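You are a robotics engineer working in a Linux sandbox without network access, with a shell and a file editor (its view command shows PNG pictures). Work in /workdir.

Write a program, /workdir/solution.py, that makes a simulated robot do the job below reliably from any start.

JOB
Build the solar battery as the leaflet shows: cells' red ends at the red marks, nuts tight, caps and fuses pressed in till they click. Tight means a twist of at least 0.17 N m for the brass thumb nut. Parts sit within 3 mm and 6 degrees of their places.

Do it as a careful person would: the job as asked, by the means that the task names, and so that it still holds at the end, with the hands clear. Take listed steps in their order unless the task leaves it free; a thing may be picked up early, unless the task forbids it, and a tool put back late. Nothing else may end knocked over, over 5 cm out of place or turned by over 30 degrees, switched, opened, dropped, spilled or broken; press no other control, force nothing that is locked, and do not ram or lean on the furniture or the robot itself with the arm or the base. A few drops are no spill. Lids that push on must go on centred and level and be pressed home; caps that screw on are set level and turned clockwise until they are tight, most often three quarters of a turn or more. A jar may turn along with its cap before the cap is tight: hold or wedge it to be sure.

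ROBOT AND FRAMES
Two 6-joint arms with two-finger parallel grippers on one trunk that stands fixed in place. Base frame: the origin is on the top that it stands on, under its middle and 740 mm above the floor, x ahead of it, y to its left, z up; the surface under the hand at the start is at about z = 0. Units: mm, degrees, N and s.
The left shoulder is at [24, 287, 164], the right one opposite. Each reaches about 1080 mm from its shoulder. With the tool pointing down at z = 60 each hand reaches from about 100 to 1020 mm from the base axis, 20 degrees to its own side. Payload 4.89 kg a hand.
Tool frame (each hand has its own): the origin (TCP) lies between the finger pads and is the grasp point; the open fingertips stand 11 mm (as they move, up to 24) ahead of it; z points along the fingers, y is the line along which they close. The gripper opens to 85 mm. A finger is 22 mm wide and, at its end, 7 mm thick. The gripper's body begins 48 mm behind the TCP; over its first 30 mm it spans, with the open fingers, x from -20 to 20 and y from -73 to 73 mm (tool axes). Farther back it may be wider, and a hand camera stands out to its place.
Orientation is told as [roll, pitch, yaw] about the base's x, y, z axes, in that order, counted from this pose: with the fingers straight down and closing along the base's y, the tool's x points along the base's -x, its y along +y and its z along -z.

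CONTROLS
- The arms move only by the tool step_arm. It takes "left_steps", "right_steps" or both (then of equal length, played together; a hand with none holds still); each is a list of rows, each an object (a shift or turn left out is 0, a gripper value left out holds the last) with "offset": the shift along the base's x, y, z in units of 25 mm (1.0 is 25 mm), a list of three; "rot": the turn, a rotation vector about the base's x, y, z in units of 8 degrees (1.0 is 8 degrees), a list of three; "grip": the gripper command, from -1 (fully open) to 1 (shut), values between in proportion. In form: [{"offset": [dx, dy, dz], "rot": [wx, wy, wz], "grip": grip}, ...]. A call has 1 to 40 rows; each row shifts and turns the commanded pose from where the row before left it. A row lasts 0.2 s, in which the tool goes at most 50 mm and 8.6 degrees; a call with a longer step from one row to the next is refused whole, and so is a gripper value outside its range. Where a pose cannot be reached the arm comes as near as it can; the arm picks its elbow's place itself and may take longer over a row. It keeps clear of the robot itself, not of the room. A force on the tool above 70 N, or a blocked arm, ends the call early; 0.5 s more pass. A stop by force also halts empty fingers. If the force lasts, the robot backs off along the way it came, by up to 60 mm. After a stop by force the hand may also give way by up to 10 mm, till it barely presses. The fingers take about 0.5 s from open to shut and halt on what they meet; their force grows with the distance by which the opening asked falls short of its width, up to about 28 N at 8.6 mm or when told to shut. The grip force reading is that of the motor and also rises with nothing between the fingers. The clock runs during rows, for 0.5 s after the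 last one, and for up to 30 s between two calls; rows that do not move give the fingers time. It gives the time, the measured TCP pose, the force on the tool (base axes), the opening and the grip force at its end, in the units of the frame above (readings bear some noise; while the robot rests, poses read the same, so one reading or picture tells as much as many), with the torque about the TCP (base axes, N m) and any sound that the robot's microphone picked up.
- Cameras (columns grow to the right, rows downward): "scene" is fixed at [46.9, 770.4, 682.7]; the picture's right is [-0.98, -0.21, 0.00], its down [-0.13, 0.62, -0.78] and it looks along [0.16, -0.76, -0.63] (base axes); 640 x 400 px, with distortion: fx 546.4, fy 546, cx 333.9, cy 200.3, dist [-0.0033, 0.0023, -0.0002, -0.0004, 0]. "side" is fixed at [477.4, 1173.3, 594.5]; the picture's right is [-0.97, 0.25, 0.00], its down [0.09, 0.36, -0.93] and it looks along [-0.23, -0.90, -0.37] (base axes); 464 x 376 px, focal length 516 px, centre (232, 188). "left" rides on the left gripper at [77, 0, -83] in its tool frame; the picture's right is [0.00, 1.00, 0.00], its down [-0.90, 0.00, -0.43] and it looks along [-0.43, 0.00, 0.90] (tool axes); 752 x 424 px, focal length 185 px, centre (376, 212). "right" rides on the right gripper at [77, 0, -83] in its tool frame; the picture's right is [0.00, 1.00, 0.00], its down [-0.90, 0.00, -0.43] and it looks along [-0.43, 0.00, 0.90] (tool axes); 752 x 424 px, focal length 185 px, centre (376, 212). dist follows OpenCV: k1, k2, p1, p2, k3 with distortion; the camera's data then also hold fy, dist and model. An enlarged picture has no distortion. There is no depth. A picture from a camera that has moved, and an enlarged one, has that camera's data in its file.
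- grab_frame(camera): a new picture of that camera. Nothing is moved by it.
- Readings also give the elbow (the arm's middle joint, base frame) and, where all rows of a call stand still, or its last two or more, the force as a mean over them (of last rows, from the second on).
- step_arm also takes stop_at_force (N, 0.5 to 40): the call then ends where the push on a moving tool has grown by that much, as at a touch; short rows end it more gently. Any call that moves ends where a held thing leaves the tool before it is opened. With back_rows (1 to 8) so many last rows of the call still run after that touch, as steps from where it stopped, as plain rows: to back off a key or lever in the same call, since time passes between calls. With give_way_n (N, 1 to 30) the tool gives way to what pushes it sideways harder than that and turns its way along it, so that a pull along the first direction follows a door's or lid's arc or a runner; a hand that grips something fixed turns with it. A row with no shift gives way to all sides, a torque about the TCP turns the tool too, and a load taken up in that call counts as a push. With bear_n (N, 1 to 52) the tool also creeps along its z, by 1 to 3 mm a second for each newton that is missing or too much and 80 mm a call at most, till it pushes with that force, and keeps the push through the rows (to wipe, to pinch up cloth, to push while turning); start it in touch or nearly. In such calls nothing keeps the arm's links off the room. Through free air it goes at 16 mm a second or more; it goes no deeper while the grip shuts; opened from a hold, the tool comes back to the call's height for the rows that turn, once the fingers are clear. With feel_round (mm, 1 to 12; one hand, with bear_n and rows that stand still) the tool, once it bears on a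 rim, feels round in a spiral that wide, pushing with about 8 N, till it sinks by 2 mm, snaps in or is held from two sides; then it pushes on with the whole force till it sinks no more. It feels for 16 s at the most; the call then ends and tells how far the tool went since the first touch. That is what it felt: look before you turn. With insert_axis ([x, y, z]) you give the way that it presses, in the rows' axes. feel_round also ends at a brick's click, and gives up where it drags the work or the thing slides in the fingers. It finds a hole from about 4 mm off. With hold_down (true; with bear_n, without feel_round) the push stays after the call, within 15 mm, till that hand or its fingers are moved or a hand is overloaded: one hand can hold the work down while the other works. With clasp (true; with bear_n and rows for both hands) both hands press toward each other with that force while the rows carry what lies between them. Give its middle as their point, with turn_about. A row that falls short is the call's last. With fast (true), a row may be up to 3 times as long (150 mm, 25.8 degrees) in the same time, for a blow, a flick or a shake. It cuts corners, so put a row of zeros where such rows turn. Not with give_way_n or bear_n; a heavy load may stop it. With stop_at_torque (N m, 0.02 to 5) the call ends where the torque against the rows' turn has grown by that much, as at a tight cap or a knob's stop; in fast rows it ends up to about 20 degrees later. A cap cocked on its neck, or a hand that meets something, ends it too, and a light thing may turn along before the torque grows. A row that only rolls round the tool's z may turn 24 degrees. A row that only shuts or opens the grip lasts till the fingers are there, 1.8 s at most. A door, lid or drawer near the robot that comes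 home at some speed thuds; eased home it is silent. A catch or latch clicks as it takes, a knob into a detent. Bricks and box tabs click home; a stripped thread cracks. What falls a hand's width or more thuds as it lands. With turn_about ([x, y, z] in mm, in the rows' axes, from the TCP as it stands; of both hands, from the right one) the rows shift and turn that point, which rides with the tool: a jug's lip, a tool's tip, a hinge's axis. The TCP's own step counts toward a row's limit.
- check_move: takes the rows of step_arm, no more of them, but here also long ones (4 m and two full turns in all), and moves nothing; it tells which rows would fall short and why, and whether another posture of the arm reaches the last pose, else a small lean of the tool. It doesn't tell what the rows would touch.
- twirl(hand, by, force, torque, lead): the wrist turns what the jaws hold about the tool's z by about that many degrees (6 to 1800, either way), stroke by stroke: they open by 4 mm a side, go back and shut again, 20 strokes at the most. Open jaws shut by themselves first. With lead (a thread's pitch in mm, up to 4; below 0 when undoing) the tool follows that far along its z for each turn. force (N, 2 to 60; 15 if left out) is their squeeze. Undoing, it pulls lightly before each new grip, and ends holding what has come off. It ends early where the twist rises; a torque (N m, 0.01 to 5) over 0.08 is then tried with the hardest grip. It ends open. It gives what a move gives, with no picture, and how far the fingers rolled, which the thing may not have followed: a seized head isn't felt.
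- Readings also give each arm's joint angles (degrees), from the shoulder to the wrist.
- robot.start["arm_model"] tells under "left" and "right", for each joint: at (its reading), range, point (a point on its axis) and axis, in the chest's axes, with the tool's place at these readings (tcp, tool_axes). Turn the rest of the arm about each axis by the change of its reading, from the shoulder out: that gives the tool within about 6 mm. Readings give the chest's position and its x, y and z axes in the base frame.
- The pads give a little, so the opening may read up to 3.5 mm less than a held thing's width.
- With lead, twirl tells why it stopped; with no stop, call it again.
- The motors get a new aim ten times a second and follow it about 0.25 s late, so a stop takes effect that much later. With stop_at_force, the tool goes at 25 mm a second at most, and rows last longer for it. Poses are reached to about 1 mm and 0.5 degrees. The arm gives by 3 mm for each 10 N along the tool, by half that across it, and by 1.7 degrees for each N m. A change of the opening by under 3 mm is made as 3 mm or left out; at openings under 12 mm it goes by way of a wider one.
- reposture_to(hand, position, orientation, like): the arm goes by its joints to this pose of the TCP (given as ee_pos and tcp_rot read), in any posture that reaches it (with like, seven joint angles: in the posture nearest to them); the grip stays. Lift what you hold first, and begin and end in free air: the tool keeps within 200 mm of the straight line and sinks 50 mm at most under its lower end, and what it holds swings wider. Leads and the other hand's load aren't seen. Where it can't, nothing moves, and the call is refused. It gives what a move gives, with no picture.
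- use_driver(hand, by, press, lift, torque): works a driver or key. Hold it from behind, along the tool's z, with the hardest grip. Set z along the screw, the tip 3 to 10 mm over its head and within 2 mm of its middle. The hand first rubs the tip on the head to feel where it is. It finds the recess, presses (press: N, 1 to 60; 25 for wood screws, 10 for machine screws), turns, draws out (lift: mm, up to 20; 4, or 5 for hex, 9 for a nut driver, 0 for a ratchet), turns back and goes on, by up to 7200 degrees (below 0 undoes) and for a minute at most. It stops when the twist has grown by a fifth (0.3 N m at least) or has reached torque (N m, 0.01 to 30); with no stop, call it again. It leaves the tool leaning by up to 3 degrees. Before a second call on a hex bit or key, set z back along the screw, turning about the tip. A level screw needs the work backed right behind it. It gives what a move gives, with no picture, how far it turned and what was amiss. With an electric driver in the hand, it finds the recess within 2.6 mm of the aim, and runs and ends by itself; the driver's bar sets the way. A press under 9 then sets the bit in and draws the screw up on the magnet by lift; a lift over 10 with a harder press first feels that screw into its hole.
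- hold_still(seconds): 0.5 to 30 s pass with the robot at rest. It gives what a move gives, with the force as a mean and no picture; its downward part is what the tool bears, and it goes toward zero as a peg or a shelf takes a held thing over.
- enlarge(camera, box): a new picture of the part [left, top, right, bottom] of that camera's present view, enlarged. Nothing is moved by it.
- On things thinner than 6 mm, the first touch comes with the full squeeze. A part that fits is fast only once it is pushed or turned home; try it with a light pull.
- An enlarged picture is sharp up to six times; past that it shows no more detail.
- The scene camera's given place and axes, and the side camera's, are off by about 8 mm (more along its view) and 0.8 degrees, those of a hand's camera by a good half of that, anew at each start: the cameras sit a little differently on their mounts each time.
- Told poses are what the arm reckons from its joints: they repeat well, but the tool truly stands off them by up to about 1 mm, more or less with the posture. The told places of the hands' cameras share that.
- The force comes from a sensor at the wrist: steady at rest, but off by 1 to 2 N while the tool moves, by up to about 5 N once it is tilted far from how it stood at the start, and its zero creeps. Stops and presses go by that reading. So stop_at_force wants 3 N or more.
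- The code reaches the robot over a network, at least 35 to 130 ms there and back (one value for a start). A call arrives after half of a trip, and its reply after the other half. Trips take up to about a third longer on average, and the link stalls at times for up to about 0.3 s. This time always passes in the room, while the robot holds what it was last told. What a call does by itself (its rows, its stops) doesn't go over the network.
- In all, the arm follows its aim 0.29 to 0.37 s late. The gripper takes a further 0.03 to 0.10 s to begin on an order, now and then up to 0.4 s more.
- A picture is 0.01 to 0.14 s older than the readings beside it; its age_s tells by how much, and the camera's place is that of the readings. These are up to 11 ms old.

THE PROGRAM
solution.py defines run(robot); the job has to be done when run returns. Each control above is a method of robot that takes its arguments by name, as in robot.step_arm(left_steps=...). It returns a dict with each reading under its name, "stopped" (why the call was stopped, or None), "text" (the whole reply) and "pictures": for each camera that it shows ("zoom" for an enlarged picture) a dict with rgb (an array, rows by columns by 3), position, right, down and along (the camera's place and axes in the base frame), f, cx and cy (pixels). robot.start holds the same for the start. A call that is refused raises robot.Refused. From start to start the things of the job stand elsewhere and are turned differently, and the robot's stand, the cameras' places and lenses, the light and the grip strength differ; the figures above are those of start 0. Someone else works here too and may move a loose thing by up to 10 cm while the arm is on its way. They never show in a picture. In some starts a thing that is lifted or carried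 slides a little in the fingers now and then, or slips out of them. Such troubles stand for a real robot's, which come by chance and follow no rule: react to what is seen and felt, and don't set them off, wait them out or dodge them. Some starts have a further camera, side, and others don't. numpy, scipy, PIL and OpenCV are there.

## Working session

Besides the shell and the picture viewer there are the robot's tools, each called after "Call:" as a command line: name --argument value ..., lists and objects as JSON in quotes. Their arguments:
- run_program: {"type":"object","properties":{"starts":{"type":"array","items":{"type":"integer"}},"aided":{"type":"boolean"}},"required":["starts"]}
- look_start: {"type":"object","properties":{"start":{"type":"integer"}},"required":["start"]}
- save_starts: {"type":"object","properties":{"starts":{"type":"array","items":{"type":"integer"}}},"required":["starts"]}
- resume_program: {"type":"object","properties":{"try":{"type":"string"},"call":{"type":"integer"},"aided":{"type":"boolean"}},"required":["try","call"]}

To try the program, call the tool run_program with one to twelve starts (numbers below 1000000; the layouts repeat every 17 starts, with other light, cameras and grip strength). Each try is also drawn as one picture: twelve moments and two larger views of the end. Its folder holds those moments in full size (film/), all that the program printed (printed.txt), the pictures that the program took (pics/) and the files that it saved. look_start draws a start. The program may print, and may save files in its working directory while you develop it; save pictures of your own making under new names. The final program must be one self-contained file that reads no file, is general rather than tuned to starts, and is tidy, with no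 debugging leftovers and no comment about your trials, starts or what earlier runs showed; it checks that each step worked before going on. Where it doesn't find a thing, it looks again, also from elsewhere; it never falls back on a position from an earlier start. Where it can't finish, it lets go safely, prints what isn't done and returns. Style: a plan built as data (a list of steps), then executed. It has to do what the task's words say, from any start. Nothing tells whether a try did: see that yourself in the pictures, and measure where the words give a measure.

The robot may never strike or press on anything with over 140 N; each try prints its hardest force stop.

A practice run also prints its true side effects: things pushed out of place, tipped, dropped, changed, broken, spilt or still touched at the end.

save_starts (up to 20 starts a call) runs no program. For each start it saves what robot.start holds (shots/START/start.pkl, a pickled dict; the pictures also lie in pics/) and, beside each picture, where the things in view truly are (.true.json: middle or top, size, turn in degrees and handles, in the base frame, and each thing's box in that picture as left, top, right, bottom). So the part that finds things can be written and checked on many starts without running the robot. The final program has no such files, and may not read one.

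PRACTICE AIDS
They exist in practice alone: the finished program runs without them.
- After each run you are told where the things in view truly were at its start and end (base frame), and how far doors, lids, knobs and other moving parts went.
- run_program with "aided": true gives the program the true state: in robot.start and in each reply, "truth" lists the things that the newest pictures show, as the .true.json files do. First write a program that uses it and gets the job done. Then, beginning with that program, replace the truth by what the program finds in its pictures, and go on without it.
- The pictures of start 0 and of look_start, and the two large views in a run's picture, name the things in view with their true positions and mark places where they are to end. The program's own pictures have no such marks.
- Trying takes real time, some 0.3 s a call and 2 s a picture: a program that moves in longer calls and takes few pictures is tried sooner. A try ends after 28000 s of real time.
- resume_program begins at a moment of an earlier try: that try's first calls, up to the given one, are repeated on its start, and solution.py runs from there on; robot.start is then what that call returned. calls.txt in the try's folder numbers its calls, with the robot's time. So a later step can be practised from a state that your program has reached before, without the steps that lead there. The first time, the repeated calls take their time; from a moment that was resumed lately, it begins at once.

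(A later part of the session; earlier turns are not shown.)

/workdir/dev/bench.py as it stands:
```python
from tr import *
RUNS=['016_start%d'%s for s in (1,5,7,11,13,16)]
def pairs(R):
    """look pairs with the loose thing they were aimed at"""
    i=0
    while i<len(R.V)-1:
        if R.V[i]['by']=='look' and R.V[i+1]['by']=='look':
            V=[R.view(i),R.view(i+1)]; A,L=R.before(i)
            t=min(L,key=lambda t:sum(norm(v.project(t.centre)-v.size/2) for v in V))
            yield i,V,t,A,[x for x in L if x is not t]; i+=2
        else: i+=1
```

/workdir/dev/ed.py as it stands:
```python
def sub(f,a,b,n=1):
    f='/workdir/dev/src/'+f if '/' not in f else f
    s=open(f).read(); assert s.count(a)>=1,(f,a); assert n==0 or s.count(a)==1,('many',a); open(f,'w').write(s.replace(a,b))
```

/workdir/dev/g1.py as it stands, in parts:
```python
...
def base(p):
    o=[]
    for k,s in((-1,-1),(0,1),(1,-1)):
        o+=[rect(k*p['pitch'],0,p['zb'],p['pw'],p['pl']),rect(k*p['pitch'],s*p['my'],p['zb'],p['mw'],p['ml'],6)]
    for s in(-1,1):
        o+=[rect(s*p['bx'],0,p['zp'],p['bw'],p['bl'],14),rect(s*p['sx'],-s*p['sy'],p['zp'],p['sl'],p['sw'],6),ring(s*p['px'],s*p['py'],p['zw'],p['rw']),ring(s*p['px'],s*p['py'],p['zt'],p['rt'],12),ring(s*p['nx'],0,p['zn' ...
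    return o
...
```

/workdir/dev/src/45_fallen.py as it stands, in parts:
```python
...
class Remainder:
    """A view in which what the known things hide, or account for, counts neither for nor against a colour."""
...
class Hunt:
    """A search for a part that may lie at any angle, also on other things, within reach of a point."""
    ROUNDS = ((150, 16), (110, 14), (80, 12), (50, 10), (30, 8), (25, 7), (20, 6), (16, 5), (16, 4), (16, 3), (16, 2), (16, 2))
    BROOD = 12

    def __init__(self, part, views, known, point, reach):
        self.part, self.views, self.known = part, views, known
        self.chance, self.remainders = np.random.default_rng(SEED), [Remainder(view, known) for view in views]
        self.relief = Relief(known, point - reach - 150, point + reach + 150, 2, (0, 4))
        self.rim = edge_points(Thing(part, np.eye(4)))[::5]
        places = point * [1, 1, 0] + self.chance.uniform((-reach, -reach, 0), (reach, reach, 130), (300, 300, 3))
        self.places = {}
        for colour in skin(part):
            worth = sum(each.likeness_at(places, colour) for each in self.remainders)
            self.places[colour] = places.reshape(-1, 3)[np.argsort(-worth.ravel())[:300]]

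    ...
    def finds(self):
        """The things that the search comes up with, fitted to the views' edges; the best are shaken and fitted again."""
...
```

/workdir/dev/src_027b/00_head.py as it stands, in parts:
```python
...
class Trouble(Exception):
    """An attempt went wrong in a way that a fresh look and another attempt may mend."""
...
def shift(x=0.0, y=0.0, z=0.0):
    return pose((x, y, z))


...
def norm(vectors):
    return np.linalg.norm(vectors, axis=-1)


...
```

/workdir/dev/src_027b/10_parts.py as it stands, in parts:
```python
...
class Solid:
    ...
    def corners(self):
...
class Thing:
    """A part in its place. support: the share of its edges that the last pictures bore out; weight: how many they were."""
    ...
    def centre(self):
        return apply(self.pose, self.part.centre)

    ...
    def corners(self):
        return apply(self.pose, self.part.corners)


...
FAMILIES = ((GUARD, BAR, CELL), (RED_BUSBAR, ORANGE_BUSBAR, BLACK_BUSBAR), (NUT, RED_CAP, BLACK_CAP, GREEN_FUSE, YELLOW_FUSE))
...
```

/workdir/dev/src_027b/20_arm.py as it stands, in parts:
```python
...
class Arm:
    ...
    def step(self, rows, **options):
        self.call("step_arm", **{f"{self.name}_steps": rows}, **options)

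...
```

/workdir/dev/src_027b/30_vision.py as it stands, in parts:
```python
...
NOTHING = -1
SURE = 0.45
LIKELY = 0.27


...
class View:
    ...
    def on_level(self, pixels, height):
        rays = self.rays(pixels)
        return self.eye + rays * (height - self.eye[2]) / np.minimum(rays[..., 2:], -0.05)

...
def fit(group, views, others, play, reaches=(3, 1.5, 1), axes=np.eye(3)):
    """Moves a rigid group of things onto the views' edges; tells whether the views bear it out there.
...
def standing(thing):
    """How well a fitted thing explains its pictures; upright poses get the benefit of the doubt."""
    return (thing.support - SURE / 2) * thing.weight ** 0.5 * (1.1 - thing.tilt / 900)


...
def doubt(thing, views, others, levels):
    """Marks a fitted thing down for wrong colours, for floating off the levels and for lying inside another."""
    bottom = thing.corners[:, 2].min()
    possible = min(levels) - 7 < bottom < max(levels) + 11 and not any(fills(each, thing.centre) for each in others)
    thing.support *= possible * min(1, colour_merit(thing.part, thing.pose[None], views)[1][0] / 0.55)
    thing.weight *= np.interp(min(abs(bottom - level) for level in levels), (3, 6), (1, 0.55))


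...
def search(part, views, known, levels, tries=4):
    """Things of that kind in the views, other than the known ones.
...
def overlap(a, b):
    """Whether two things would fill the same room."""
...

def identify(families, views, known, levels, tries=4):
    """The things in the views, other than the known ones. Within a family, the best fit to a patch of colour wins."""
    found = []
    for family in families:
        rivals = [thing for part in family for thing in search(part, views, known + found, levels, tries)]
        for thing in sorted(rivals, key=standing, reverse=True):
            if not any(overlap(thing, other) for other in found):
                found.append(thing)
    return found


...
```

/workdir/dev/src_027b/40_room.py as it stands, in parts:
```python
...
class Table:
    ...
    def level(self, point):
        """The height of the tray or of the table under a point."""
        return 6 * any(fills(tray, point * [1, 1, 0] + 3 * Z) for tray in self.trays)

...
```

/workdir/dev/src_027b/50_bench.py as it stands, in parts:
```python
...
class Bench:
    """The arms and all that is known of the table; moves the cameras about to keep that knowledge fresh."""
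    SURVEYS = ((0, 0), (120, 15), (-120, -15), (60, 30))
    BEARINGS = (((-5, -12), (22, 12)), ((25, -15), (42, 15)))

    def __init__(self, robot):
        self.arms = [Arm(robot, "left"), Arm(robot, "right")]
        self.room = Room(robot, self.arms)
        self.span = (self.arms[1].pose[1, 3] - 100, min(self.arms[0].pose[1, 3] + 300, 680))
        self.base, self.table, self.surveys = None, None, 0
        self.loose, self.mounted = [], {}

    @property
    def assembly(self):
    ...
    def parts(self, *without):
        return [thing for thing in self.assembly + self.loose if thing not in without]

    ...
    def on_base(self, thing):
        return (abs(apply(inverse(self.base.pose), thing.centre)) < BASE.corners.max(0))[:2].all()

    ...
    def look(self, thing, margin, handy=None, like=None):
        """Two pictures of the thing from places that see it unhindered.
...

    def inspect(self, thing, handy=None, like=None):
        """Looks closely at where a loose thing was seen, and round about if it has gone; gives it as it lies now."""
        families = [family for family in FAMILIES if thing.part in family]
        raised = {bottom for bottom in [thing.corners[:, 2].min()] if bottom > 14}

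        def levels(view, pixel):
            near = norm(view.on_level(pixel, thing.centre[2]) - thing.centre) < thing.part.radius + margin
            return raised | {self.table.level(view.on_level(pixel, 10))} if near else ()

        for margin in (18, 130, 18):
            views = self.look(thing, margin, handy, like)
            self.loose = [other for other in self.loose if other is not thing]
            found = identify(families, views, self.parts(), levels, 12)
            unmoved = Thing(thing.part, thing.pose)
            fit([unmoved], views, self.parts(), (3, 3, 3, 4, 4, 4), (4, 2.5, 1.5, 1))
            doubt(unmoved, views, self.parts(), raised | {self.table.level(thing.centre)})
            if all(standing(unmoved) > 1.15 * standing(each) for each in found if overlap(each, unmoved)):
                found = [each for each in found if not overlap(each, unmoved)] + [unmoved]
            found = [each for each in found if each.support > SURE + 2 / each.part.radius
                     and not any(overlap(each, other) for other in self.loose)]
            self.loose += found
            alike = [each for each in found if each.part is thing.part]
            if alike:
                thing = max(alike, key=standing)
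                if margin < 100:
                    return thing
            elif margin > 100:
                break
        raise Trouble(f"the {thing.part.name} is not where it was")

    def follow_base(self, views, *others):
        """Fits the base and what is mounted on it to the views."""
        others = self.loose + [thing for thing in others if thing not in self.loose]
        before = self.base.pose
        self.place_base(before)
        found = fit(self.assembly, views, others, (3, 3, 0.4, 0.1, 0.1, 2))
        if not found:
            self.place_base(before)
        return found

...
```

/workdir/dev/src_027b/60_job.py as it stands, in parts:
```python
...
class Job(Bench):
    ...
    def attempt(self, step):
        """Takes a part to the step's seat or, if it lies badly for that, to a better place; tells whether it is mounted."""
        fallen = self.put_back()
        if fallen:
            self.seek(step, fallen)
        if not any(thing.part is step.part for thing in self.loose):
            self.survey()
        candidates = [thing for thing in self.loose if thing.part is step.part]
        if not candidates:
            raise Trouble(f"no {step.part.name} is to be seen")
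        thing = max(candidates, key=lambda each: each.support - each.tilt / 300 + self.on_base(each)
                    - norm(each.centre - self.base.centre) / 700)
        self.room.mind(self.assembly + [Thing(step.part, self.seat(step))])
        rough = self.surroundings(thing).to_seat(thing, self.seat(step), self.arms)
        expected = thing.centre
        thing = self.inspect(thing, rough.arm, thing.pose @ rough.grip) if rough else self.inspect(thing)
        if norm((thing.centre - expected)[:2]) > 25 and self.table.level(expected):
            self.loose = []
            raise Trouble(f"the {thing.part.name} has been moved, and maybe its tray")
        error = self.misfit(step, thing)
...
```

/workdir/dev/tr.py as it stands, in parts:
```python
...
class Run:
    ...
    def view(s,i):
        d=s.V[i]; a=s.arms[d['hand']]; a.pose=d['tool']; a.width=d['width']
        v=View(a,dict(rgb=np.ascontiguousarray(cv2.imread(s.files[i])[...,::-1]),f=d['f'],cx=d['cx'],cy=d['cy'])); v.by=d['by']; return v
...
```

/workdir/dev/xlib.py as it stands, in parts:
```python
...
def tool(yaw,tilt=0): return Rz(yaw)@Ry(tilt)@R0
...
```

```bash
cd /workdir/dev; cp -r src src_027c; python3 - <<'E'
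from ed import sub
sub('45_fallen.py','''    BROOD = 12

''','''    BROOD = 12
    chance = np.random.default_rng(0)

''')
sub('45_fallen.py','''        self.chance, self.remainders = np.random.default_rng(SEED), [Remainder(view, known) for view in views]
''','''        self.remainders = [Remainder(view, known) for view in views]
''')
s=open('src/50_bench.py').read()
a=s.index('    def inspect('); b=s.index('    def follow_base(')
new='''    def recognise(self, thing, views, margin):
        """What the views show of the thing's family within the margin round its place, other than the known parts."""
        known, reach, bottom = self.parts(), thing.part.radius + margin, thing.corners[:, 2].min()
        raised = {bottom} if bottom > 14 or self.on_base(thing) else set()

        def levels(view, pixel):
            near = norm(view.on_level(pixel, thing.centre[2]) - thing.centre) < reach
            return raised | {self.table.level(view.on_level(pixel, 10))} if near else ()

        def credible(each):
            return (each.support > SURE + (margin == self.CLOSE) * 2 / each.part.radius and each.centre[0] < self.table.back + 20
                    and not any(overlap(each, other) for other in self.loose))

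        unmoved = Thing(thing.part, thing.pose)
        fit([unmoved], views, known, (3, 3, 3, 4, 4, 4), (4, 2.5, 1.5, 1))
        doubt(unmoved, views, known, raised | {self.table.level(thing.centre)})
        found = identify([family for family in FAMILIES if thing.part in family], views, known, levels, 12)
        found = list(filter(credible, contest(found, [unmoved])))
        if not any(each.part is thing.part and each.support > PLAIN for each in found):
            hunt = Hunt(thing.part, views, known + self.table.fixtures, thing.centre, reach)
            found = contest(found, sorted(filter(credible, hunt.finds()), key=standing)[-1:])
        return found

    def inspect(self, thing, handy=None, like=None, margin=CLOSE):
        """Looks closely at where a loose thing was seen, and round about if it has gone; gives it as it lies now."""
        for turns_left in range(4, 0, -1):
            views = self.look(thing, margin, handy, like)
            self.loose = [other for other in self.loose if other is not thing]
            found = self.recognise(thing, views, margin)
            self.loose += found
            alike = [each for each in found if each.part is thing.part]
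            if alike:
                expected, thing = thing.centre, max(alike, key=standing)
                if margin == self.CLOSE and norm(thing.centre - expected) < self.CLOSE:
                    return thing
            elif margin == self.WIDE or turns_left < 3:
                break
            margin = self.CLOSE if alike else self.WIDE
        raise Trouble(f"the {thing.part.name} is not where it was")

'''
open('src/50_bench.py','w').write(s[:a]+new+s[b:])
sub('50_bench.py','''    BEARINGS = (((-5, -12), (22, 12)), ((25, -15), (42, 15)))
''','''    BEARINGS = (((-5, -12), (22, 12)), ((25, -15), (42, 15)))
    CLOSE, WIDE = 18, 130
''')
sub('30_vision.py','''SURE = 0.45
LIKELY = 0.27
''','''LIKELY, SURE, PLAIN = 0.27, 0.45, 0.72
''')
sub('30_vision.py','''def identify(''','''def contest(found, challengers):
    """The things found and those of the challengers that explain their place clearly better, in their stead."""
    for thing in challengers:
        rivals = [each for each in found if overlap(each, thing)]
        if all(standing(thing) > 1.15 * standing(each) for each in rivals):
            found = [each for each in found if each not in rivals] + [thing]
    return found


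def identify(''')
sub('60_job.py','''        if not candidates:
            raise Trouble(f"no {step.part.name} is to be seen")
''','''        if not candidates:
            self.inspect(Thing(step.part, shift(z=40) @ self.base.pose), self.arms[self.surveys % 2], None, self.WIDE)
            return False
''')
E
grep -h "  inspect " ../runs/027_*/trace.txt | python3 -c "
import sys,re,collections,numpy as np
d=collections.defaultdict(list)
for l in sys.stdin:
    m=re.search(r'-> (.*?)\(.*q([\d.]+)\)',l); d[m[1]].append(float(m[2]))
for k,v in d.items(): print(k,len(v),np.round(np.percentile(v,[0,10,50,90]),2),sum(x<0.72 for x in v))
"; cat t11.py; cat t18.py; cat t45.py | head -30
```

```text
cell 36 [0.68 0.69 0.71 0.73] 23
clamp bar 11 [0.87 0.88 0.9  0.93] 0
red busbar 11 [0.83 0.86 0.89 0.9 ] 0
orange busbar 28 [0.79 0.82 0.87 0.89] 0
black busbar 13 [0.74 0.82 0.84 0.86] 0
thumb nut 73 [0.6  0.73 0.84 0.86] 6
red cap 12 [0.81 0.87 0.89 0.91] 0
black cap 12 [0.66 0.7  0.75 0.91] 2
green fuse 16 [0.66 0.69 0.76 0.78] 4
yellow fuse 16 [0.7  0.71 0.76 0.82] 3
guard 10 [0.78 0.8  0.82 0.87] 0
"""close-look benchmark: every pair -> identify as inspect would"""
from bench import *
res={}
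for n in (sys.argv[1:] or RUNS):
    R=Run(n); T=Table([R.view(i) for i in range(next(i for i,v in enumerate(R.V) if v['by']!='sweep'))]); t0=time.process_time()
    for i,V,t,A,L in pairs(R):
        fam=[f for f in FAMILIES if t.part in f]; c=t.centre
        r=identify(fam,V,A+L,lambda v,p:{T.level(v.on_level(p,10))} if norm(v.on_level(p,c[2])-c)<t.part.radius+18 else (),12)
        r=[e for e in r if e.support>SURE+2/e.part.radius and not any(overlap(e,o) for o in L)]
        res[n,i]=[(e.part.name,e.pose,e.support) for e in r]
        D=lambda t:f"{t.part.name}({t.centre[0]:.0f},{t.centre[1]:.0f},{t.centre[2]:.1f} t{t.tilt:.0f} q{t.support:.2f})"
        if len(r)!=1 or r[0].part is not t.part or r[0].support<.6 or norm(r[0].centre-c)>5 or 2<r[0].tilt: print(n[9:],i,D(t),'->',*map(D,r))
    print('cpu',round(time.process_time()-t0))
pickle.dump(res,open('t11.pkl','wb'))
"""survey benchmark against close-look results + truth"""
from bench import *
import json
D=lambda t:f"{t.part.name}({t.centre[0]:.0f},{t.centre[1]:.0f},{t.centre[2]:.0f} t{t.tilt:.0f} q{t.support:.2f})"
for n in (sys.argv[1:] or RUNS+['015_start0','015_start3','015_start12']):
    R=Run(n); idx=[]
    for i,v in enumerate(R.V):
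        if v['by']!='sweep': break
        idx.append(i)
    V=[R.view(i) for i in idx]; w=next(w for e,w in R.E if e=='survey'); A,_=R.things(w); t0=time.process_time()
    T=Table(V); L=identify(FAMILIES,V,A,lambda v,q:{T.level(p)} if (p:=v.on_level(q,10))[0]<T.back-3 and abs(p[1]-A[0].centre[1])<620 else ())
    s=int(n.split('start')[1]); truth=truth_things(sum((json.load(open(f))['things'] for f in glob.glob(f'/workdir/shots/{s%17}/pics/*.true.json')),[]))
    want={p:sum(st.part is p for st in PLAN) for p in PARTS.values() if p is not BASE}
    print(n,'cpu',round(time.process_time()-t0),'back',T.back,len(T.fixtures),'min q',*[round(min([t.support for t in sorted([t for t in L if t.part is p],key=lambda t:-t.support)[:k]]or[0]),2) for p,k in want.items()])
    print('   missed',[D(t) for t in truth if t.part is not BASE and not any(x.part is t.part and norm(x.centre-t.centre)<8 for x in L)],[p.name for p,k in want.items() if sum(t.part is p for t in L)<k])
    print('   extra',*[D(t) for p,k in want.items() for t in sorted([t for t in L if t.part is p],key=lambda t:-t.support)[k:]])
    print('   odd',*[D(t) for p,k in want.items() for t in sorted([t for t in L if t.part is p],key=lambda t:-t.support)[:k] if t.tilt>3])
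"""calibration benchmark: all recorded sets, as told and with a large extra mount error"""
from tr import *
import os
from multiprocessing import Pool
def one(n):
    try: R=Run(n)
    except Exception: return []
    out=[]; i=0; rng=np.random.default_rng(len(n)+int(n.split('start')[1]))
    while i<len(R.V)-5:
        if all(v['by']=='calibrate' and v['hand']==R.V[i]['hand'] for v in R.V[i:i+6]) and not R.V[i]['world']['mounted'] and len(out)<3:
            V=[R.view(k) for k in range(i,i+6)]; arm=V[0].arm; w=R.V[i]['world']; told=w['mounts'][arm.name]
            arm.mount=told; base=Thing(BASE,w['base']); t=time.time(); ok=calibrate(arm,V,base); m=arm.mount; t=time.time()-t
            line=f'{n} {i} {arm.name} {ok} {step_between(told,m).round(1)} {t:.1f}s'
            if ok:
                e=np.r_[rng.normal(size=3)*3.5+rng.choice([-1,1])*rng.uniform(10,18)*np.array([-.43,0,.9]),rng.normal(size=3)*.5]
                arm.mount=moved(m,e); b2=Thing(BASE,moved(base.pose,rng.normal(size=6)*[4,4,0,0,0,1])); ok2=calibrate(arm,V,b2); d=step_between(m,arm.mount)
                line+=f' | {ok2} {e[:3].round()} {norm(d[:3]):.2f} {norm(d[3:]):.2f}'
            out.append(line); i+=6
        else: i+=1
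    return out
names=[os.path.basename(p) for g in sys.argv[1:] for p in sorted(glob.glob('/workdir/runs/'+g))]
with Pool(2) as P:
    for o in P.imap(one,names):
        for l in o: print(l,flush=True)
```

```bash
cd /workdir/dev; (timeout 560 python3 t11.py > /tmp/t11_new.txt 2>&1 &) ; timeout 560 python3 t18.py > /tmp/t18_new.txt 2>&1; sleep 5; echo OLD; cat /tmp/t18_old.txt | cut -c1-230; echo NEW; cat /tmp/t18_new.txt | cut -c1-230
```

```text
OLD
016_start1 cpu 31 back 540.0 3 min q 0.78 0.9 0.68 0.87 0.8 0.85 0.66 0.76 0.73 0.75 0.68
   missed [] []
   extra
   odd yellow fuse(478,212,8 t90 q0.68)
016_start5 cpu 26 back 540.0 3 min q 0.9 0.93 0.51 0.73 0.69 0.78 0.58 0.85 0.76 0.69 0.72
   missed [] []
   extra black busbar(241,-551,4 t0 q0.48)
   odd thumb nut(189,458,9 t90 q0.58) green fuse(437,-119,9 t110 q0.69) yellow fuse(504,-115,6 t95 q0.72)
016_start7 cpu 31 back 540.0 3 min q 0.85 0.95 0.67 0.86 0.8 0.83 0.68 0.8 0.7 0.78 0.67
   missed [] []
   extra
   odd thumb nut(190,414,9 t90 q0.68) yellow fuse(495,147,3 t90 q0.67)
016_start11 cpu 49 back 544.0 3 min q 0.82 0.84 0.64 0.75 0.85 0.85 0.66 0.77 0.65 0.76 0.72
   missed [] []
   extra black cap(433,-607,11 t90 q0.52) black cap(318,-508,10 t90 q0.51) black cap(269,-508,10 t90 q0.47) black cap(309,-562,10 t90 q0.47) black cap(376,-569,11 t90 q0.47)
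   odd thumb nut(188,383,9 t90 q0.66) yellow fuse(500,-162,4 t90 q0.72)
016_start13 cpu 29 back 544.0 3 min q 0.79 0.94 0.65 0.78 0.78 0.77 0.78 0.9 0.73 0.78 0.78
   missed [] []
   extra
   odd green fuse(438,-216,9 t108 q0.78)
016_start16 cpu 34 back 540.0 3 min q 0.83 0.91 0.65 0.83 0.84 0.8 0.73 0.8 0.65 0.72 0.66
   missed [] []
   extra
   odd yellow fuse(492,-165,7 t90 q0.66)
015_start0 cpu 24 back 540.0 3 min q 0.79 0.91 0.63 0.84 0.84 0.81 0.82 0.89 0.7 0.77 0.71
   missed [] []
   extra
   odd green fuse(477,-192,2 t90 q0.77) yellow fuse(487,-116,2 t90 q0.71)
015_start3 cpu 30 back 540.0 3 min q 0.85 0.8 0.62 0.88 0.85 0.74 0.77 0.84 0.69 0.78 0.7
   missed [] []
   extra
   odd yellow fuse(488,-186,6 t90 q0.70)
015_start12 cpu 23 back 540.0 3 min q 0.84 0.95 0.64 0.48 0.69 0.65 0.69 0.84 0.74 0.78 0.73
   missed [] []
   extra black cap(434,100,9 t90 q0.52)
   odd yellow fuse(502,-206,4 t90 q0.73)
NEW
016_start1 cpu 33 back 540.0 3 min q 0.78 0.9 0.71 0.87 0.8 0.85 0.66 0.75 0.72 0.75 0.68
   missed [] []
   extra
   odd yellow fuse(478,212,8 t90 q0.68)
016_start5 cpu 27 back 540.0 3 min q 0.9 0.93 0.64 0.73 0.69 0.78 0.65 0.85 0.76 0.69 0.63
   missed [] []
   extra black busbar(241,-551,4 t0 q0.48)
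   odd thumb nut(188,458,9 t83 q0.65) green fuse(437,-119,9 t110 q0.69) yellow fuse(504,-114,6 t90 q0.63)
016_start7 cpu 29 back 540.0 3 min q 0.85 0.95 0.67 0.86 0.8 0.83 0.66 0.8 0.7 0.78 0.68
   missed [] []
   extra
   odd thumb nut(190,414,9 t90 q0.66) yellow fuse(495,147,3 t90 q0.68)
016_start11 cpu 50 back 544.0 3 min q 0.82 0.84 0.67 0.87 0.85 0.85 0.62 0.77 0.65 0.76 0.72
   missed [] []
   extra black cap(267,-508,8 t86 q0.57) black cap(433,-607,11 t90 q0.52) black cap(318,-508,10 t90 q0.51) black cap(309,-562,10 t90 q0.47) black cap(376,-569,11 t90 q0.47)
   odd thumb nut(188,383,9 t90 q0.62) yellow fuse(500,-162,4 t90 q0.72)
016_start13 cpu 30 back 544.0 3 min q 0.79 0.94 0.68 0.78 0.78 0.77 0.76 0.9 0.73 0.78 0.79
   missed [] []
   extra
   odd green fuse(438,-216,10 t107 q0.78)
016_start16 cpu 33 back 540.0 3 min q 0.83 0.91 0.68 0.83 0.84 0.8 0.73 0.8 0.65 0.71 0.66
   missed [] []
   extra
   odd yellow fuse(492,-165,7 t90 q0.66)
015_start0 cpu 26 back 540.0 3 min q 0.79 0.91 0.68 0.84 0.84 0.81 0.82 0.89 0.72 0.77 0.7
   missed [] []
   extra
   odd green fuse(477,-192,2 t90 q0.77) yellow fuse(487,-116,2 t90 q0.70)
015_start3 cpu 31 back 540.0 3 min q 0.85 0.8 0.65 0.88 0.85 0.74 0.77 0.84 0.69 0.78 0.7
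   missed [] []
   extra
   odd yellow fuse(488,-186,6 t90 q0.70)
015_start12 cpu 24 back 540.0 3 min q 0.84 0.95 0.67 0.49 0.69 0.65 0.69 0.84 0.74 0.78 0.73
   missed [] []
   extra black cap(434,100,9 t90 q0.51)
   odd yellow fuse(502,-206,4 t90 q0.73)
```

```bash
cd /workdir/dev; sleep 30; pgrep -f t11.py; diff /tmp/t11_old.txt /tmp/t11_new.txt | cut -c1-200 | head -80; cat bench.py
```

```text
3c3
< 5 24 thumb nut(189,458,8.6 t90 q0.57) -> thumb nut(188,458,10.2 t90 q0.74)
---
> 5 24 thumb nut(189,458,8.6 t90 q0.57) -> thumb nut(188,458,10.2 t90 q0.76)
6c6
< 5 44 green fuse(437,-119,7.8 t112 q0.67) -> green fuse(437,-119,8.0 t109 q0.78)
---
> 5 44 green fuse(437,-119,7.8 t112 q0.67) -> green fuse(437,-119,8.0 t108 q0.77)
8,9c8,9
< cpu 14
< 7 37 thumb nut(190,414,9.3 t90 q0.66) -> thumb nut(190,414,10.4 t85 q0.79)
---
> cpu 16
> 7 37 thumb nut(190,414,9.3 t90 q0.66) -> thumb nut(190,415,10.9 t90 q0.73)
11,12c11,12
< cpu 17
< 11 24 thumb nut(188,383,8.3 t90 q0.64) -> thumb nut(188,382,10.6 t90 q0.75)
---
> cpu 16
> 11 24 thumb nut(188,383,8.3 t90 q0.64) -> thumb nut(188,382,10.7 t90 q0.73)
20c20
< 13 46 green fuse(438,-216,8.2 t106 q0.70) -> green fuse(437,-216,9.4 t107 q0.80)
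---
> 13 46 green fuse(438,-216,8.2 t106 q0.70) -> green fuse(437,-216,9.5 t107 q0.80)
22c22
< cpu 14
---
> cpu 15
26a27
> 16 50 thumb nut(244,-219,9.4 t0 q0.70) -> thumb nut(243,-219,10.0 t6 q0.87)
from tr import *
RUNS=['016_start%d'%s for s in (1,5,7,11,13,16)]
def pairs(R):
    """look pairs with the loose thing they were aimed at"""
    i=0
    while i<len(R.V)-1:
        if R.V[i]['by']=='look' and R.V[i+1]['by']=='look':
            V=[R.view(i),R.view(i+1)]; A,L=R.before(i)
            t=min(L,key=lambda t:sum(norm(v.project(t.centre)-v.size/2) for v in V))
            yield i,V,t,A,[x for x in L if x is not t]; i+=2
        else: i+=1
```

```bash
cd /workdir/runs; grep -H "  inspect " 023_*/trace.txt 027_*/trace.txt | grep -E -- "-> .* t([2-9]|1[0-9]) y" | cut -c1-190; echo; grep -n -A42 "== nut" 027_start159/trace.txt | sed -n '/v11[0-3]/p' | cut -c1-220 | head -40
```

```text
023_start120/trace.txt:[c306 v72]   inspect thumb nut(255.3,596.5,14.1 t0 y-8 q0.81) -> thumb nut(255.3,596.0,15.3 t2 y-4 q0.89) cpu0.6
023_start120/trace.txt:[c466 v97]   inspect thumb nut(153.7,167.0,9.0 t0 y-10 q0.74) -> thumb nut(154.7,165.9,8.8 t2 y-8 q0.83) cpu1.2
023_start121/trace.txt:[c445 v99]   inspect thumb nut(238.8,-260.1,16.2 t0 y-40 q0.78) -> thumb nut(239.2,-259.6,15.2 t2 y-43 q0.87) cpu1.0
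023_start121/trace.txt:[c490 v106]   inspect thumb nut(131.4,245.6,9.1 t0 y-25 q0.81) -> thumb nut(130.7,246.5,8.6 t2 y-26 q0.86) cpu1.3
023_start121/trace.txt:[c562 v118]   inspect thumb nut(201.1,289.5,9.6 t0 y4 q0.74) -> thumb nut(200.8,289.6,10.3 t6 y0 q0.83) cpu2.5
023_start121/trace.txt:[c665 v136]   inspect green fuse(448.3,-260.6,22.6 t0 y89 q0.65) -> green fuse(447.9,-259.8,24.0 t2 y90 q0.78) cpu1.3
023_start123/trace.txt:[c325 v81]   inspect thumb nut(240.6,-260.0,14.3 t0 y-13 q0.80) -> thumb nut(240.1,-259.7,15.1 t3 y-15 q0.75) cpu1.3
023_start123/trace.txt:[c363 v87]   inspect thumb nut(89.0,170.9,7.0 t0 y23 q0.83) -> thumb nut(89.4,170.7,9.3 t2 y20 q0.81) cpu0.6
023_start123/trace.txt:[c422 v94]   inspect thumb nut(146.9,286.6,9.4 t11 y16 q0.83) -> thumb nut(147.1,286.2,8.8 t2 y14 q0.85) cpu1.4
023_start123/trace.txt:[c460 v100]   inspect thumb nut(291.7,-259.9,14.5 t0 y-5 q0.70) -> thumb nut(291.8,-259.4,15.4 t2 y-6 q0.85) cpu1.4
023_start123/trace.txt:[c498 v106]   inspect thumb nut(202.0,125.3,7.9 t0 y-8 q0.71) -> thumb nut(202.5,124.9,9.3 t11 y-8 q0.85) cpu2.1
023_start123/trace.txt:[c679 v148]   inspect red cap(344.0,-259.5,13.8 t0 y-52 q0.74) -> red cap(343.5,-259.7,15.9 t2 y-52 q0.87) cpu0.5
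023_start124/trace.txt:[c246 v62]   inspect orange busbar(283.7,139.7,5.1 t0 y37 q0.82) -> orange busbar(283.9,139.5,5.4 t2 y38 q0.88) cpu0.6
023_start124/trace.txt:[c300 v74]   inspect thumb nut(138.0,239.7,7.0 t0 y-20 q0.86) -> thumb nut(139.2,239.9,8.9 t3 y-15 q0.84) cpu1.8
023_start124/trace.txt:[c387 v87]   inspect thumb nut(181.8,192.7,7.0 t0 y13 q0.83) -> thumb nut(182.3,193.1,8.2 t2 y9 q0.87) cpu1.3
023_start124/trace.txt:[c432 v94]   inspect thumb nut(163.2,-127.7,9.1 t0 y5 q0.80) -> thumb nut(162.4,-127.7,8.9 t2 y5 q0.84) cpu1.0
023_start124/trace.txt:[c470 v100]   inspect thumb nut(258.6,392.8,14.6 t0 y-0 q0.76) -> thumb nut(258.6,393.2,14.3 t3 y-1 q0.76) cpu1.4
023_start125/trace.txt:[c350 v79]   inspect thumb nut(173.1,-231.7,7.6 t0 y18 q0.88) -> thumb nut(173.3,-231.6,8.6 t2 y21 q0.82) cpu0.9
023_start125/trace.txt:[c426 v91]   inspect thumb nut(305.1,-254.9,13.9 t0 y3 q0.82) -> thumb nut(305.1,-255.5,14.5 t3 y-1 q0.85) cpu1.2
023_start125/trace.txt:[c500 v103]   inspect thumb nut(231.9,388.9,8.9 t0 y0 q0.80) -> thumb nut(231.8,388.6,8.6 t6 y2 q0.83) cpu2.7
023_start125/trace.txt:[c536 v109]   inspect thumb nut(174.7,210.4,8.2 t0 y5 q0.79) -> thumb nut(174.5,209.7,7.9 t2 y4 q0.85) cpu1.1
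023_start127/trace.txt:[c200 v56]   inspect clamp bar(402.3,-319.7,11.5 t0 y6 q0.84) -> clamp bar(402.7,-320.0,10.6 t2 y6 q0.89) cpu0.7
023_start127/trace.txt:[c219 v59]   inspect clamp bar(402.6,-319.9,8.1 t0 y0 q0.89) -> clamp bar(387.2,-314.4,12.6 t5 y13 q0.64) cpu0.6
023_start127/trace.txt:[c306 v64]   inspect clamp bar(388.2,-314.1,12.7 t5 y13 q0.53) -> clamp bar(398.8,-311.6,12.4 t2 y13 q0.91) cpu0.6
023_start127/trace.txt:[c439 v94]   inspect thumb nut(239.8,215.4,14.5 t0 y10 q0.80) -> thumb nut(239.8,214.9,14.0 t3 y8 q0.85) cpu1.1
023_start127/trace.txt:[c569 v113]   inspect thumb nut(240.0,-260.1,15.6 t0 y-8 q0.76) -> thumb nut(239.6,-259.7,15.1 t2 y-7 q0.67) cpu1.5
023_start127/trace.txt:[c607 v119]   inspect thumb nut(194.9,129.7,8.5 t0 y7 q0.77) -> thumb nut(194.5,129.3,7.8 t2 y6 q0.83) cpu2.0
023_start127/trace.txt:[c782 v150]   inspect yellow fuse(491.8,-260.2,23.2 t0 y91 q0.81) -> yellow fuse(491.9,-259.9,22.9 t2 y89 q0.81) cpu2.4
023_start128/trace.txt:[c349 v83]   inspect thumb nut(242.0,-220.8,7.9 t0 y-8 q0.81) -> thumb nut(242.3,-221.6,9.7 t6 y-7 q0.60) cpu1.1
023_start128/trace.txt:[c387 v89]   inspect thumb nut(201.7,273.4,9.7 t0 y5 q0.77) -> thumb nut(201.6,273.0,10.7 t8 y7 q0.80) cpu2.2
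023_start128/trace.txt:[c474 v102]   inspect thumb nut(124.2,-221.5,6.4 t0 y10 q0.66) -> thumb nut(125.0,-220.8,7.8 t2 y9 q0.83) cpu1.0
023_start128/trace.txt:[c524 v112]   inspect thumb nut(223.4,209.0,15.3 t1 y20 q0.04) -> thumb nut(259.0,153.1,14.9 t2 y16 q0.68) cpu3.0
023_start129/trace.txt:[c309 v77]   inspect thumb nut(292.1,-259.7,15.5 t0 y-10 q0.84) -> thumb nut(291.6,-259.9,14.8 t3 y-13 q0.89) cpu1.2
023_start129/trace.txt:[c421 v95]   inspect thumb nut(239.7,-260.0,15.2 t0 y22 q0.79) -> thumb nut(239.7,-259.9,14.7 t2 y20 q0.88) cpu1.5
023_start129/trace.txt:[c459 v101]   inspect thumb nut(201.5,354.8,9.6 t0 y-8 q0.80) -> thumb nut(202.1,354.4,9.2 t7 y-8 q0.86) cpu2.5
023_start129/trace.txt:[c495 v107]   inspect thumb nut(143.6,199.8,9.4 t0 y15 q0.72) -> thumb nut(143.5,198.9,9.1 t2 y16 q0.90) cpu2.4
023_start131/trace.txt:[c192 v50]   inspect red busbar(354.5,203.5,11.1 t0 y96 q0.79) -> red busbar(355.5,203.8,10.7 t3 y96 q0.91) cpu0.9
023_start131/trace.txt:[c246 v62]   inspect orange busbar(286.5,30.7,6.1 t0 y69 q0.80) -> orange busbar(285.2,30.2,5.1 t3 y69 q0.89) cpu1.2
023_start131/trace.txt:[c338 v80]   inspect thumb nut(240.0,-259.2,15.9 t0 y8 q0.82) -> thumb nut(239.3,-259.3,15.0 t4 y8 q0.85) cpu0.7
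023_start131/trace.txt:[c376 v86]   inspect thumb nut(160.1,325.8,7.6 t0 y-15 q0.84) -> thumb nut(160.2,325.4,8.7 t2 y-17 q0.88) cpu2.5
023_start131/trace.txt:[c414 v92]   inspect thumb nut(291.9,-259.5,15.3 t0 y-2 q0.77) -> thumb nut(291.2,-259.3,15.4 t3 y-5 q0.89) cpu1.6
023_start131/trace.txt:[c459 v99]   inspect thumb nut(161.8,243.1,8.0 t0 y-2 q0.76) -> thumb nut(161.9,242.6,8.5 t3 y-5 q0.84) cpu2.7
023_start132/trace.txt:[c250 v68]   inspect red busbar(326.1,145.4,12.1 t0 y20 q0.79) -> red busbar(325.7,145.7,11.6 t2 y20 q0.89) cpu0.5
023_start132/trace.txt:[c360 v92]   inspect thumb nut(251.7,368.0,15.3 t0 y-15 q0.83) -> thumb nut(251.4,368.2,14.4 t3 y-16 q0.80) cpu1.1
023_start132/trace.txt:[c398 v98]   inspect thumb nut(306.6,-267.2,14.9 t0 y3 q0.81) -> thumb nut(306.4,-268.3,15.5 t4 y-1 q0.84) cpu1.2
023_start132/trace.txt:[c474 v110]   inspect thumb nut(125.7,291.4,9.0 t0 y-13 q0.81) -> thumb nut(125.5,291.3,9.5 t2 y-11 q0.72) cpu2.3
023_start132/trace.txt:[c514 v116]   inspect thumb nut(101.3,-166.7,6.6 t0 y-12 q0.81) -> thumb nut(101.1,-165.9,8.2 t2 y-11 q0.83) cpu1.1
023_start132/trace.txt:[c731 v152]   inspect yellow fuse(493.1,-259.0,22.1 t4 y90 q0.85) -> yellow fuse(492.2,-259.3,22.7 t2 y91 q0.87) cpu2.0
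023_start134/trace.txt:[c327 v80]   inspect thumb nut(74.4,304.5,9.7 t0 y-35 q0.90) -> thumb nut(74.2,305.3,8.7 t3 y-35 q0.77) cpu1.3
023_start134/trace.txt:[c410 v93]   inspect thumb nut(200.1,280.0,9.6 t12 y-5 q0.86) -> thumb nut(199.9,280.1,9.6 t9 y-4 q0.83) cpu2.8
023_start134/trace.txt:[c448 v99]   inspect thumb nut(240.0,-260.3,15.3 t0 y20 q0.77) -> thumb nut(239.3,-259.7,15.4 t2 y18 q0.87) cpu1.1
023_start134/trace.txt:[c476 v106]   inspect thumb nut(269.6,-243.8,12.1 t0 y0 q0.79) -> thumb nut(225.8,-289.2,7.8 t3 y4 q0.72) cpu8.3
023_start134/trace.txt:[c549 v118]   inspect thumb nut(223.8,87.0,9.1 t0 y-22 q0.80) -> thumb nut(223.8,86.8,8.8 t2 y-23 q0.87) cpu1.9
023_start134/trace.txt:[c619 v130]   inspect black cap(395.7,-260.1,16.1 t0 y10 q0.71) -> black cap(395.9,-260.2,15.9 t3 y10 q0.73) cpu1.3
027_start154/trace.txt:[c570 v114]   inspect green fuse(448.3,139.6,22.5 t0 y89 q0.73) -> green fuse(448.3,139.7,23.2 t2 y89 q0.73) cpu1.0

417-[c527 v110]      l step_ 5 {'stop_at_force': 6} [228.2,392.8,38.4] [4.9,-14.4,157.] F [0.,0.5,0.1] w 39.10
418-[c528 v110]      l step_ 1  [228.3,392.9,38.6] [4.9,-14.4,157.] F [-0.2,1.3,1.2] w 22.30
419-[c528 v110]   picked thumb nut(231.5,389.0,9.3 t5 y-22 q0.78) w 22.30
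420-[c529 v110]      l step_ 2  [228.1,392.7,68.6] [4.9,-14.4,157.] F [-0.1,0.1,-1.1] w 22.30
421-[c531 v110]      r step_ 12  [168.1,-730.6,270.7] [0.2,-0.2,-47.5] F [0.3,0.,-0.5] w 84.90
422-[c533 v110]      l step_ 40 {'stop_at_force': 10} [489.8,-68.6,75.3] [-3.4,-7.1,-6.4] F [0.,0.7,-0.5] w 22.30
423-[c534 v110]      l step_ 20 {'stop_at_force': 10} [277.3,-129.,156.5] [-0.2,-14.8,-62.1] F [-0.5,0.2,-0.4] w 22.30
424-[c535 v111]   line_up base [-0.3,-0.3,-0.2,0.,0.1,-0.1] 0.73 inhand [1.2,0.2,0.5,-0.1,-0.1,0.] 0.77 tool [277.2,-130.2,129.3]
425-[c536 v111]      l step_ 3 {'stop_at_force': 10} [277.6,-129.8,143.5] [-0.2,-14.8,-62.1] F [-0.2,-0.4,-0.7] w 22.30
426-[c537 v111]      l step_ 1  [277.6,-129.7,143.5] [-0.2,-14.8,-62.1] F [-0.1,-0.4,-0.5] w 22.30
427-[c538 v111]      l step_ 10 {'stop_at_force': 4} [277.7,-129.4,138.] [-0.2,-14.8,-62.1] F [-0.1,-0.2,0.7] w 22.30 stopped in row 7 (left hand): FORCE; the commanded pose now lies on the row's line, as far along as th
428-[c539 v111]      l step_ 1  [277.6,-129.4,141.9] [-0.2,-14.8,-62.1] F [-0.5,-0.3,-0.3] w 22.30
429-[c540 v111]      l step_ 1  [277.6,-130.,156.4] [-0.2,-14.8,-62.1] F [-1.,0.3,-1.1] w 22.30
430-[c542 v111]      l step_ 37 {'stop_at_force': 10} [277.5,-130.1,157.4] [0.3,-14.9,-62.7] F [-0.4,0.2,-1.5] w 22.30
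431-[c543 v112]   line_up base [0.1,0.2,0.1,-0.,0.,0.] 0.72 inhand [-0.,0.1,0.1,-0.1,0.1,0.] 0.79 tool [277.2,-130.,129.6]
432-[c544 v112]      l step_ 3 {'stop_at_force': 10} [277.6,-129.4,143.3] [0.3,-14.9,-62.7] F [-0.4,0.2,-0.6] w 22.30
433-[c545 v112]      l step_ 1  [277.7,-129.3,143.1] [-0.3,-15.2,-62.5] F [-0.3,0.4,-0.1] w 22.30
434-[c546 v112]      l step_ 10 {'stop_at_force': 4} [277.7,-129.4,138.1] [-0.3,-15.3,-62.5] F [0.,-0.7,0.4] w 22.30 stopped in row 7 (left hand): FORCE; the commanded pose now lies on the row's line, as far along as the
435-[c547 v112]      l step_ 1  [277.6,-129.4,141.7] [-0.3,-15.2,-62.5] F [0.,-0.4,-0.7] w 22.30
436-[c548 v112]      l step_ 1  [277.9,-130.7,143.8] [-0.2,-14.8,-62.1] F [-0.3,0.5,-0.8] w 22.30
437-[c549 v112]      l step_ 10 {'stop_at_force': 4} [277.7,-130.4,137.8] [-0.2,-14.8,-62.] F [-0.3,-0.3,0.] w 22.30 stopped in row 7 (left hand): FORCE; the commanded pose now lies on the row's line, as far along as the
438-[c550 v112]      l step_ 10 {'bear_n': 15, 'give_way_n': 3} [278.6,-131.6,136.6] [0.1,-15.1,-62.1] F [0.9,-0.2,14.1] w 22.30
439-[c551 v112]      l step_ 1  [278.6,-131.6,136.5] [0.1,-15.1,-62.1] F [-0.5,0.3,-0.3] w 28.50
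440-[c552 v112]      l step_ 2  [278.,-130.1,162.5] [0.3,-14.6,-62.2] F [-0.1,0.,-1.] w 28.50
441-[c554 v112]      l step_ 12  [275.2,-126.,161.1] [-0.2,-0.3,-59.9] F [-0.2,-0.3,0.2] w 34.40
442-[c555 v112]      l step_ 6 {'stop_at_force': 6} [274.8,-124.9,132.] [-0.1,0.1,-59.9] F [-1.,0.2,-0.3] w 34.40
443-[c556 v112]      l twirl 0 {'by': 1080, 'force': 25, 'torque': 0.25, 'lead': 1.0} [274.8,-124.9,132.] [-0.1,0.2,-59.9] F [-0.6,0.3,-0.3] w 0.00 fingers rolled: 0.0 strokes: 0 stopped: the jaws are shut, and hold noth
444-[c556 v112]   ! attempt the jaws are shut, and hold nothing
445:[c556 v112] == nut 6
446-[c557 v112]      l step_ 2  [274.7,-124.8,161.1] [-0.1,0.2,-59.9] F [-0.3,0.1,-1.1] w 0.00
447-[c559 v112]      l step_ 12  [369.,-99.5,176.9] [0.,0.1,-0.1] F [-0.4,0.1,-0.6] w 85.20
448-[c562 v113]      r step_ 12  [342.5,-707.9,271.] [0.3,0.,-32.4] F [0.6,0.5,-0.8] w 84.90
449-[c564 v113]      l step_ 12  [296.3,-162.4,176.7] [0.,0.,-0.2] F [0.,0.,0.] w 85.20
```

```bash
cd /workdir/dev; cat > t55.py <<'E'
import re,glob,sys,numpy as np
rows=[]
for f in sorted(sum([glob.glob(f'/workdir/runs/{g}/trace.txt') for g in sys.argv[1:]],[])):
    txt=open(f).read()
    for blk in re.split(r'\] == ',txt)[1:]:
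        if not blk.startswith('nut') or 'line_up base' not in blk: continue
        z=None; seq=[]; last=None; tilt=re.search(r'picked .* t(\d+)',blk)[1]
        for l in blk.split('\n'):
            m=re.search(r'line_up base.*tool (\[.*?\])',l)
            if m: tool=np.array(eval(m[1])); seq.append('|'); z=1; continue
            m=re.search(r"step_ \d+ (\{.*?\})? ?(\[.*?\]) \[.*?\] F (\[.*?\]) w",l)
            if m and z:
                p=np.array(eval(m[2])); o=m[1] or ''
                if "'stop_at_force': 4" in o: seq.append(f'{p[2]-tool[2]:.1f}'); last=p
                if 'bear_n' in o: seq.append(f'(b{p[2]-tool[2]:.1f} s{np.hypot(*(p-last)[:2]):.1f})')
            if 'twirl' in l: break
        ok='attempt done True' in blk
        print(f.split('/')[-2],'t'+tilt,'OK ' if ok else 'BAD',' '.join(seq))
E
python3 t55.py '02[3-7]_*' > /tmp/t55.txt; wc -l /tmp/t55.txt; grep BAD /tmp/t55.txt | cut -c1-200; echo; grep OK /tmp/t55.txt | awk 'NF>7' | cut -c1-200; echo; grep OK /tmp/t55.txt | awk 'NF<=7' | python3 -c "
import sys,re,numpy as np
A=[[float(x) for x in re.findall(r'-?\d+\.\d',l.split('|')[1])] for l in sys.stdin]
B=np.array([a for a in A if len(a)==3]); print(len(A),len(B)); print(np.percentile(B,[0,2,10,50,90,98,100],axis=0)); print(np.percentile(B[:,0]-B[:,1],[0,2,10,50,90,98,100]))
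print(sorted(map(tuple,B),key=lambda b:-b[1])[:14])"
```

```text
142 /tmp/t55.txt
023_start123 t0 BAD | 8.3 (b7.7 s0.2)
027_start159 t5 BAD | 8.7 | 8.5 8.2 (b7.0 s1.5)

023_start120 t2 OK  | 10.2 | 10.2 10.3 10.5 6.6 (b5.9 s0.3)
023_start121 t2 OK  | 9.7 | 6.8 (b3.5 s0.9)
023_start123 t2 OK  | 10.2 | 10.4 10.1 9.6 8.9 6.5 (b6.1 s0.0)
023_start124 t1 OK  | 8.5 | 6.3 (b6.3 s0.1)
023_start124 t2 OK  | 8.6 | 6.1 (b6.0 s0.1)
023_start124 t89 OK  | 8.9 | 7.9 (b5.7 s1.2)
023_start127 t2 OK  | 9.7 | 9.3 8.8 9.7 6.1 (b6.0 s0.1)
023_start128 t7 OK  | 8.9 | 8.6 8.9 6.5 (b5.7 s0.3)
023_start131 t2 OK  | 9.0 | 7.9 (b6.1 s0.4)
023_start134 t0 OK  | 9.2 | 6.3 (b5.9 s0.2)
026_start136 t0 OK  | 8.7 | 6.8 (b6.3 s0.2)
027_start150 t0 OK  | 8.5 | 7.7 (b2.6 s1.2)
027_start151 t3 OK  | 9.3 | 5.9 (b5.8 s0.2)
027_start153 t1 OK  | 8.8 | 6.3 (b6.1 s0.1)
027_start153 t0 OK  | 9.4 | 6.5 (b6.4 s0.2)
027_start156 t1 OK  | 9.0 | 6.5 (b6.3 s0.4)
027_start156 t1 OK  | 9.6 | 6.0 (b5.8 s0.2)
027_start156 t1 OK  | 9.3 | 6.4 (b5.6 s0.3)
027_start157 t0 OK  | 8.8 | 6.3 (b6.0 s0.1)
027_start157 t1 OK  | 9.9 | 10.1 10.2 10.2 10.0 9.2 9.9 10.2 10.1 10.1 9.8 9.5 6.2 (b6.1 s0.0)
027_start157 t0 OK  | 9.8 | 6.2 (b6.1 s0.0)
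027_start158 t1 OK  | 10.1 | 6.8 (b6.7 s0.1)

118 116
[[4.9  2.6  0.  ]
 [5.3  3.13 0.  ]
 [5.5  3.9  0.1 ]
 [6.   5.45 0.3 ]
 [6.6  6.2  0.75]
 [7.94 6.57 1.  ]
 [8.3  6.6  1.2 ]]
[0.   0.   0.1  0.4  2.25 3.68 4.1 ]
[(np.float64(7.0), np.float64(6.6), np.float64(0.1)), (np.float64(6.7), np.float64(6.6), np.float64(0.1)), (np.float64(6.7), np.float64(6.6), np.float64(0.1)), (np.float64(6.6), np.float64(6.5), np.float64(0.0)), (np.float64(6.6), np.float64(6.5), np.float64(0.1)), (np.float64(6.8), np.float64(6.4), np.float64(0.4)), (np.float64(6.4), np.float64(6.4), np.float64(0.1)), (np.float64(6.5), np.float64(6.4), np.float64(0.2)), (np.float64(6.4), np.float64(6.3), np.float64(0.5)), (np.float64(6.4), np.float64(6.2), np.float64(0.4)), (np.float64(6.2), np.float64(6.2), np.float64(0.0)), (np.float64(6.2), np.float64(6.2), np.float64(0.1)), (np.float64(6.9), np.float64(6.2), np.float64(0.4)), (np.float64(6.2), np.float64(6.1), np.float64(0.1))]
```

```bash
cd /workdir/dev; sed "s/if not blk.startswith('nut') or/if blk.startswith('nut') or/; s/print(f.split('\/')\[-2\],/print(f.split('\/')[-2],blk.split('\\\\n')[0].replace(' ','_'),/; s/if \"'stop_at_force': 4\" in o:/if \"'stop_at_force': 4\" in o or \"'stop_at_force': 8\" in o:/; s/if 'bear_n' in o:/if 'give_way' in o:/" t55.py > t56.py; python3 t56.py '02[3-7]_*' > /tmp/t56.txt; grep '(b' /tmp/t56.txt | python3 -c "
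import sys,re,collections,numpy as np
d=collections.defaultdict(list)
for l in sys.stdin:
    m=re.findall(r'\(b(\S+) s(\S+)\)',l)[-1]; d[l.split()[1].split('_')[-1]].append((float(m[0]),float(m[1]),l.split()[3]))
for k,v in d.items(): print(k,len(v),sorted(v,key=lambda e:-e[0]-e[1]/2)[:8])
"
```

```text
fuse 66 [(8.4, 2.0, 'BAD'), (7.4, 0.7, 'OK'), (5.5, 1.6, 'OK'), (5.3, 1.0, 'OK'), (5.2, 0.7, 'OK'), (4.8, 1.3, 'OK'), (4.8, 0.9, 'OK'), (4.9, 0.5, 'OK')]
cap 15 [(4.9, 1.3, 'OK'), (1.8, 0.4, 'OK'), (1.6, 0.3, 'OK'), (1.6, 0.3, 'OK'), (1.5, 0.4, 'OK'), (1.4, 0.6, 'OK'), (1.3, 0.5, 'OK'), (1.3, 0.2, 'OK')]
bar 2 [(7.5, 0.1, 'BAD'), (1.4, 0.0, 'OK')]
guard 2 [(-1.0, 0.7, 'OK'), (-2.1, 1.5, 'OK')]
busbar 5 [(2.1, 0.1, 'OK'), (1.5, 0.2, 'OK'), (1.2, 0.4, 'OK'), (1.2, 0.1, 'OK'), (1.0, 0.3, 'OK')]
cell 1 [(1.0, 0.4, 'OK')]
```

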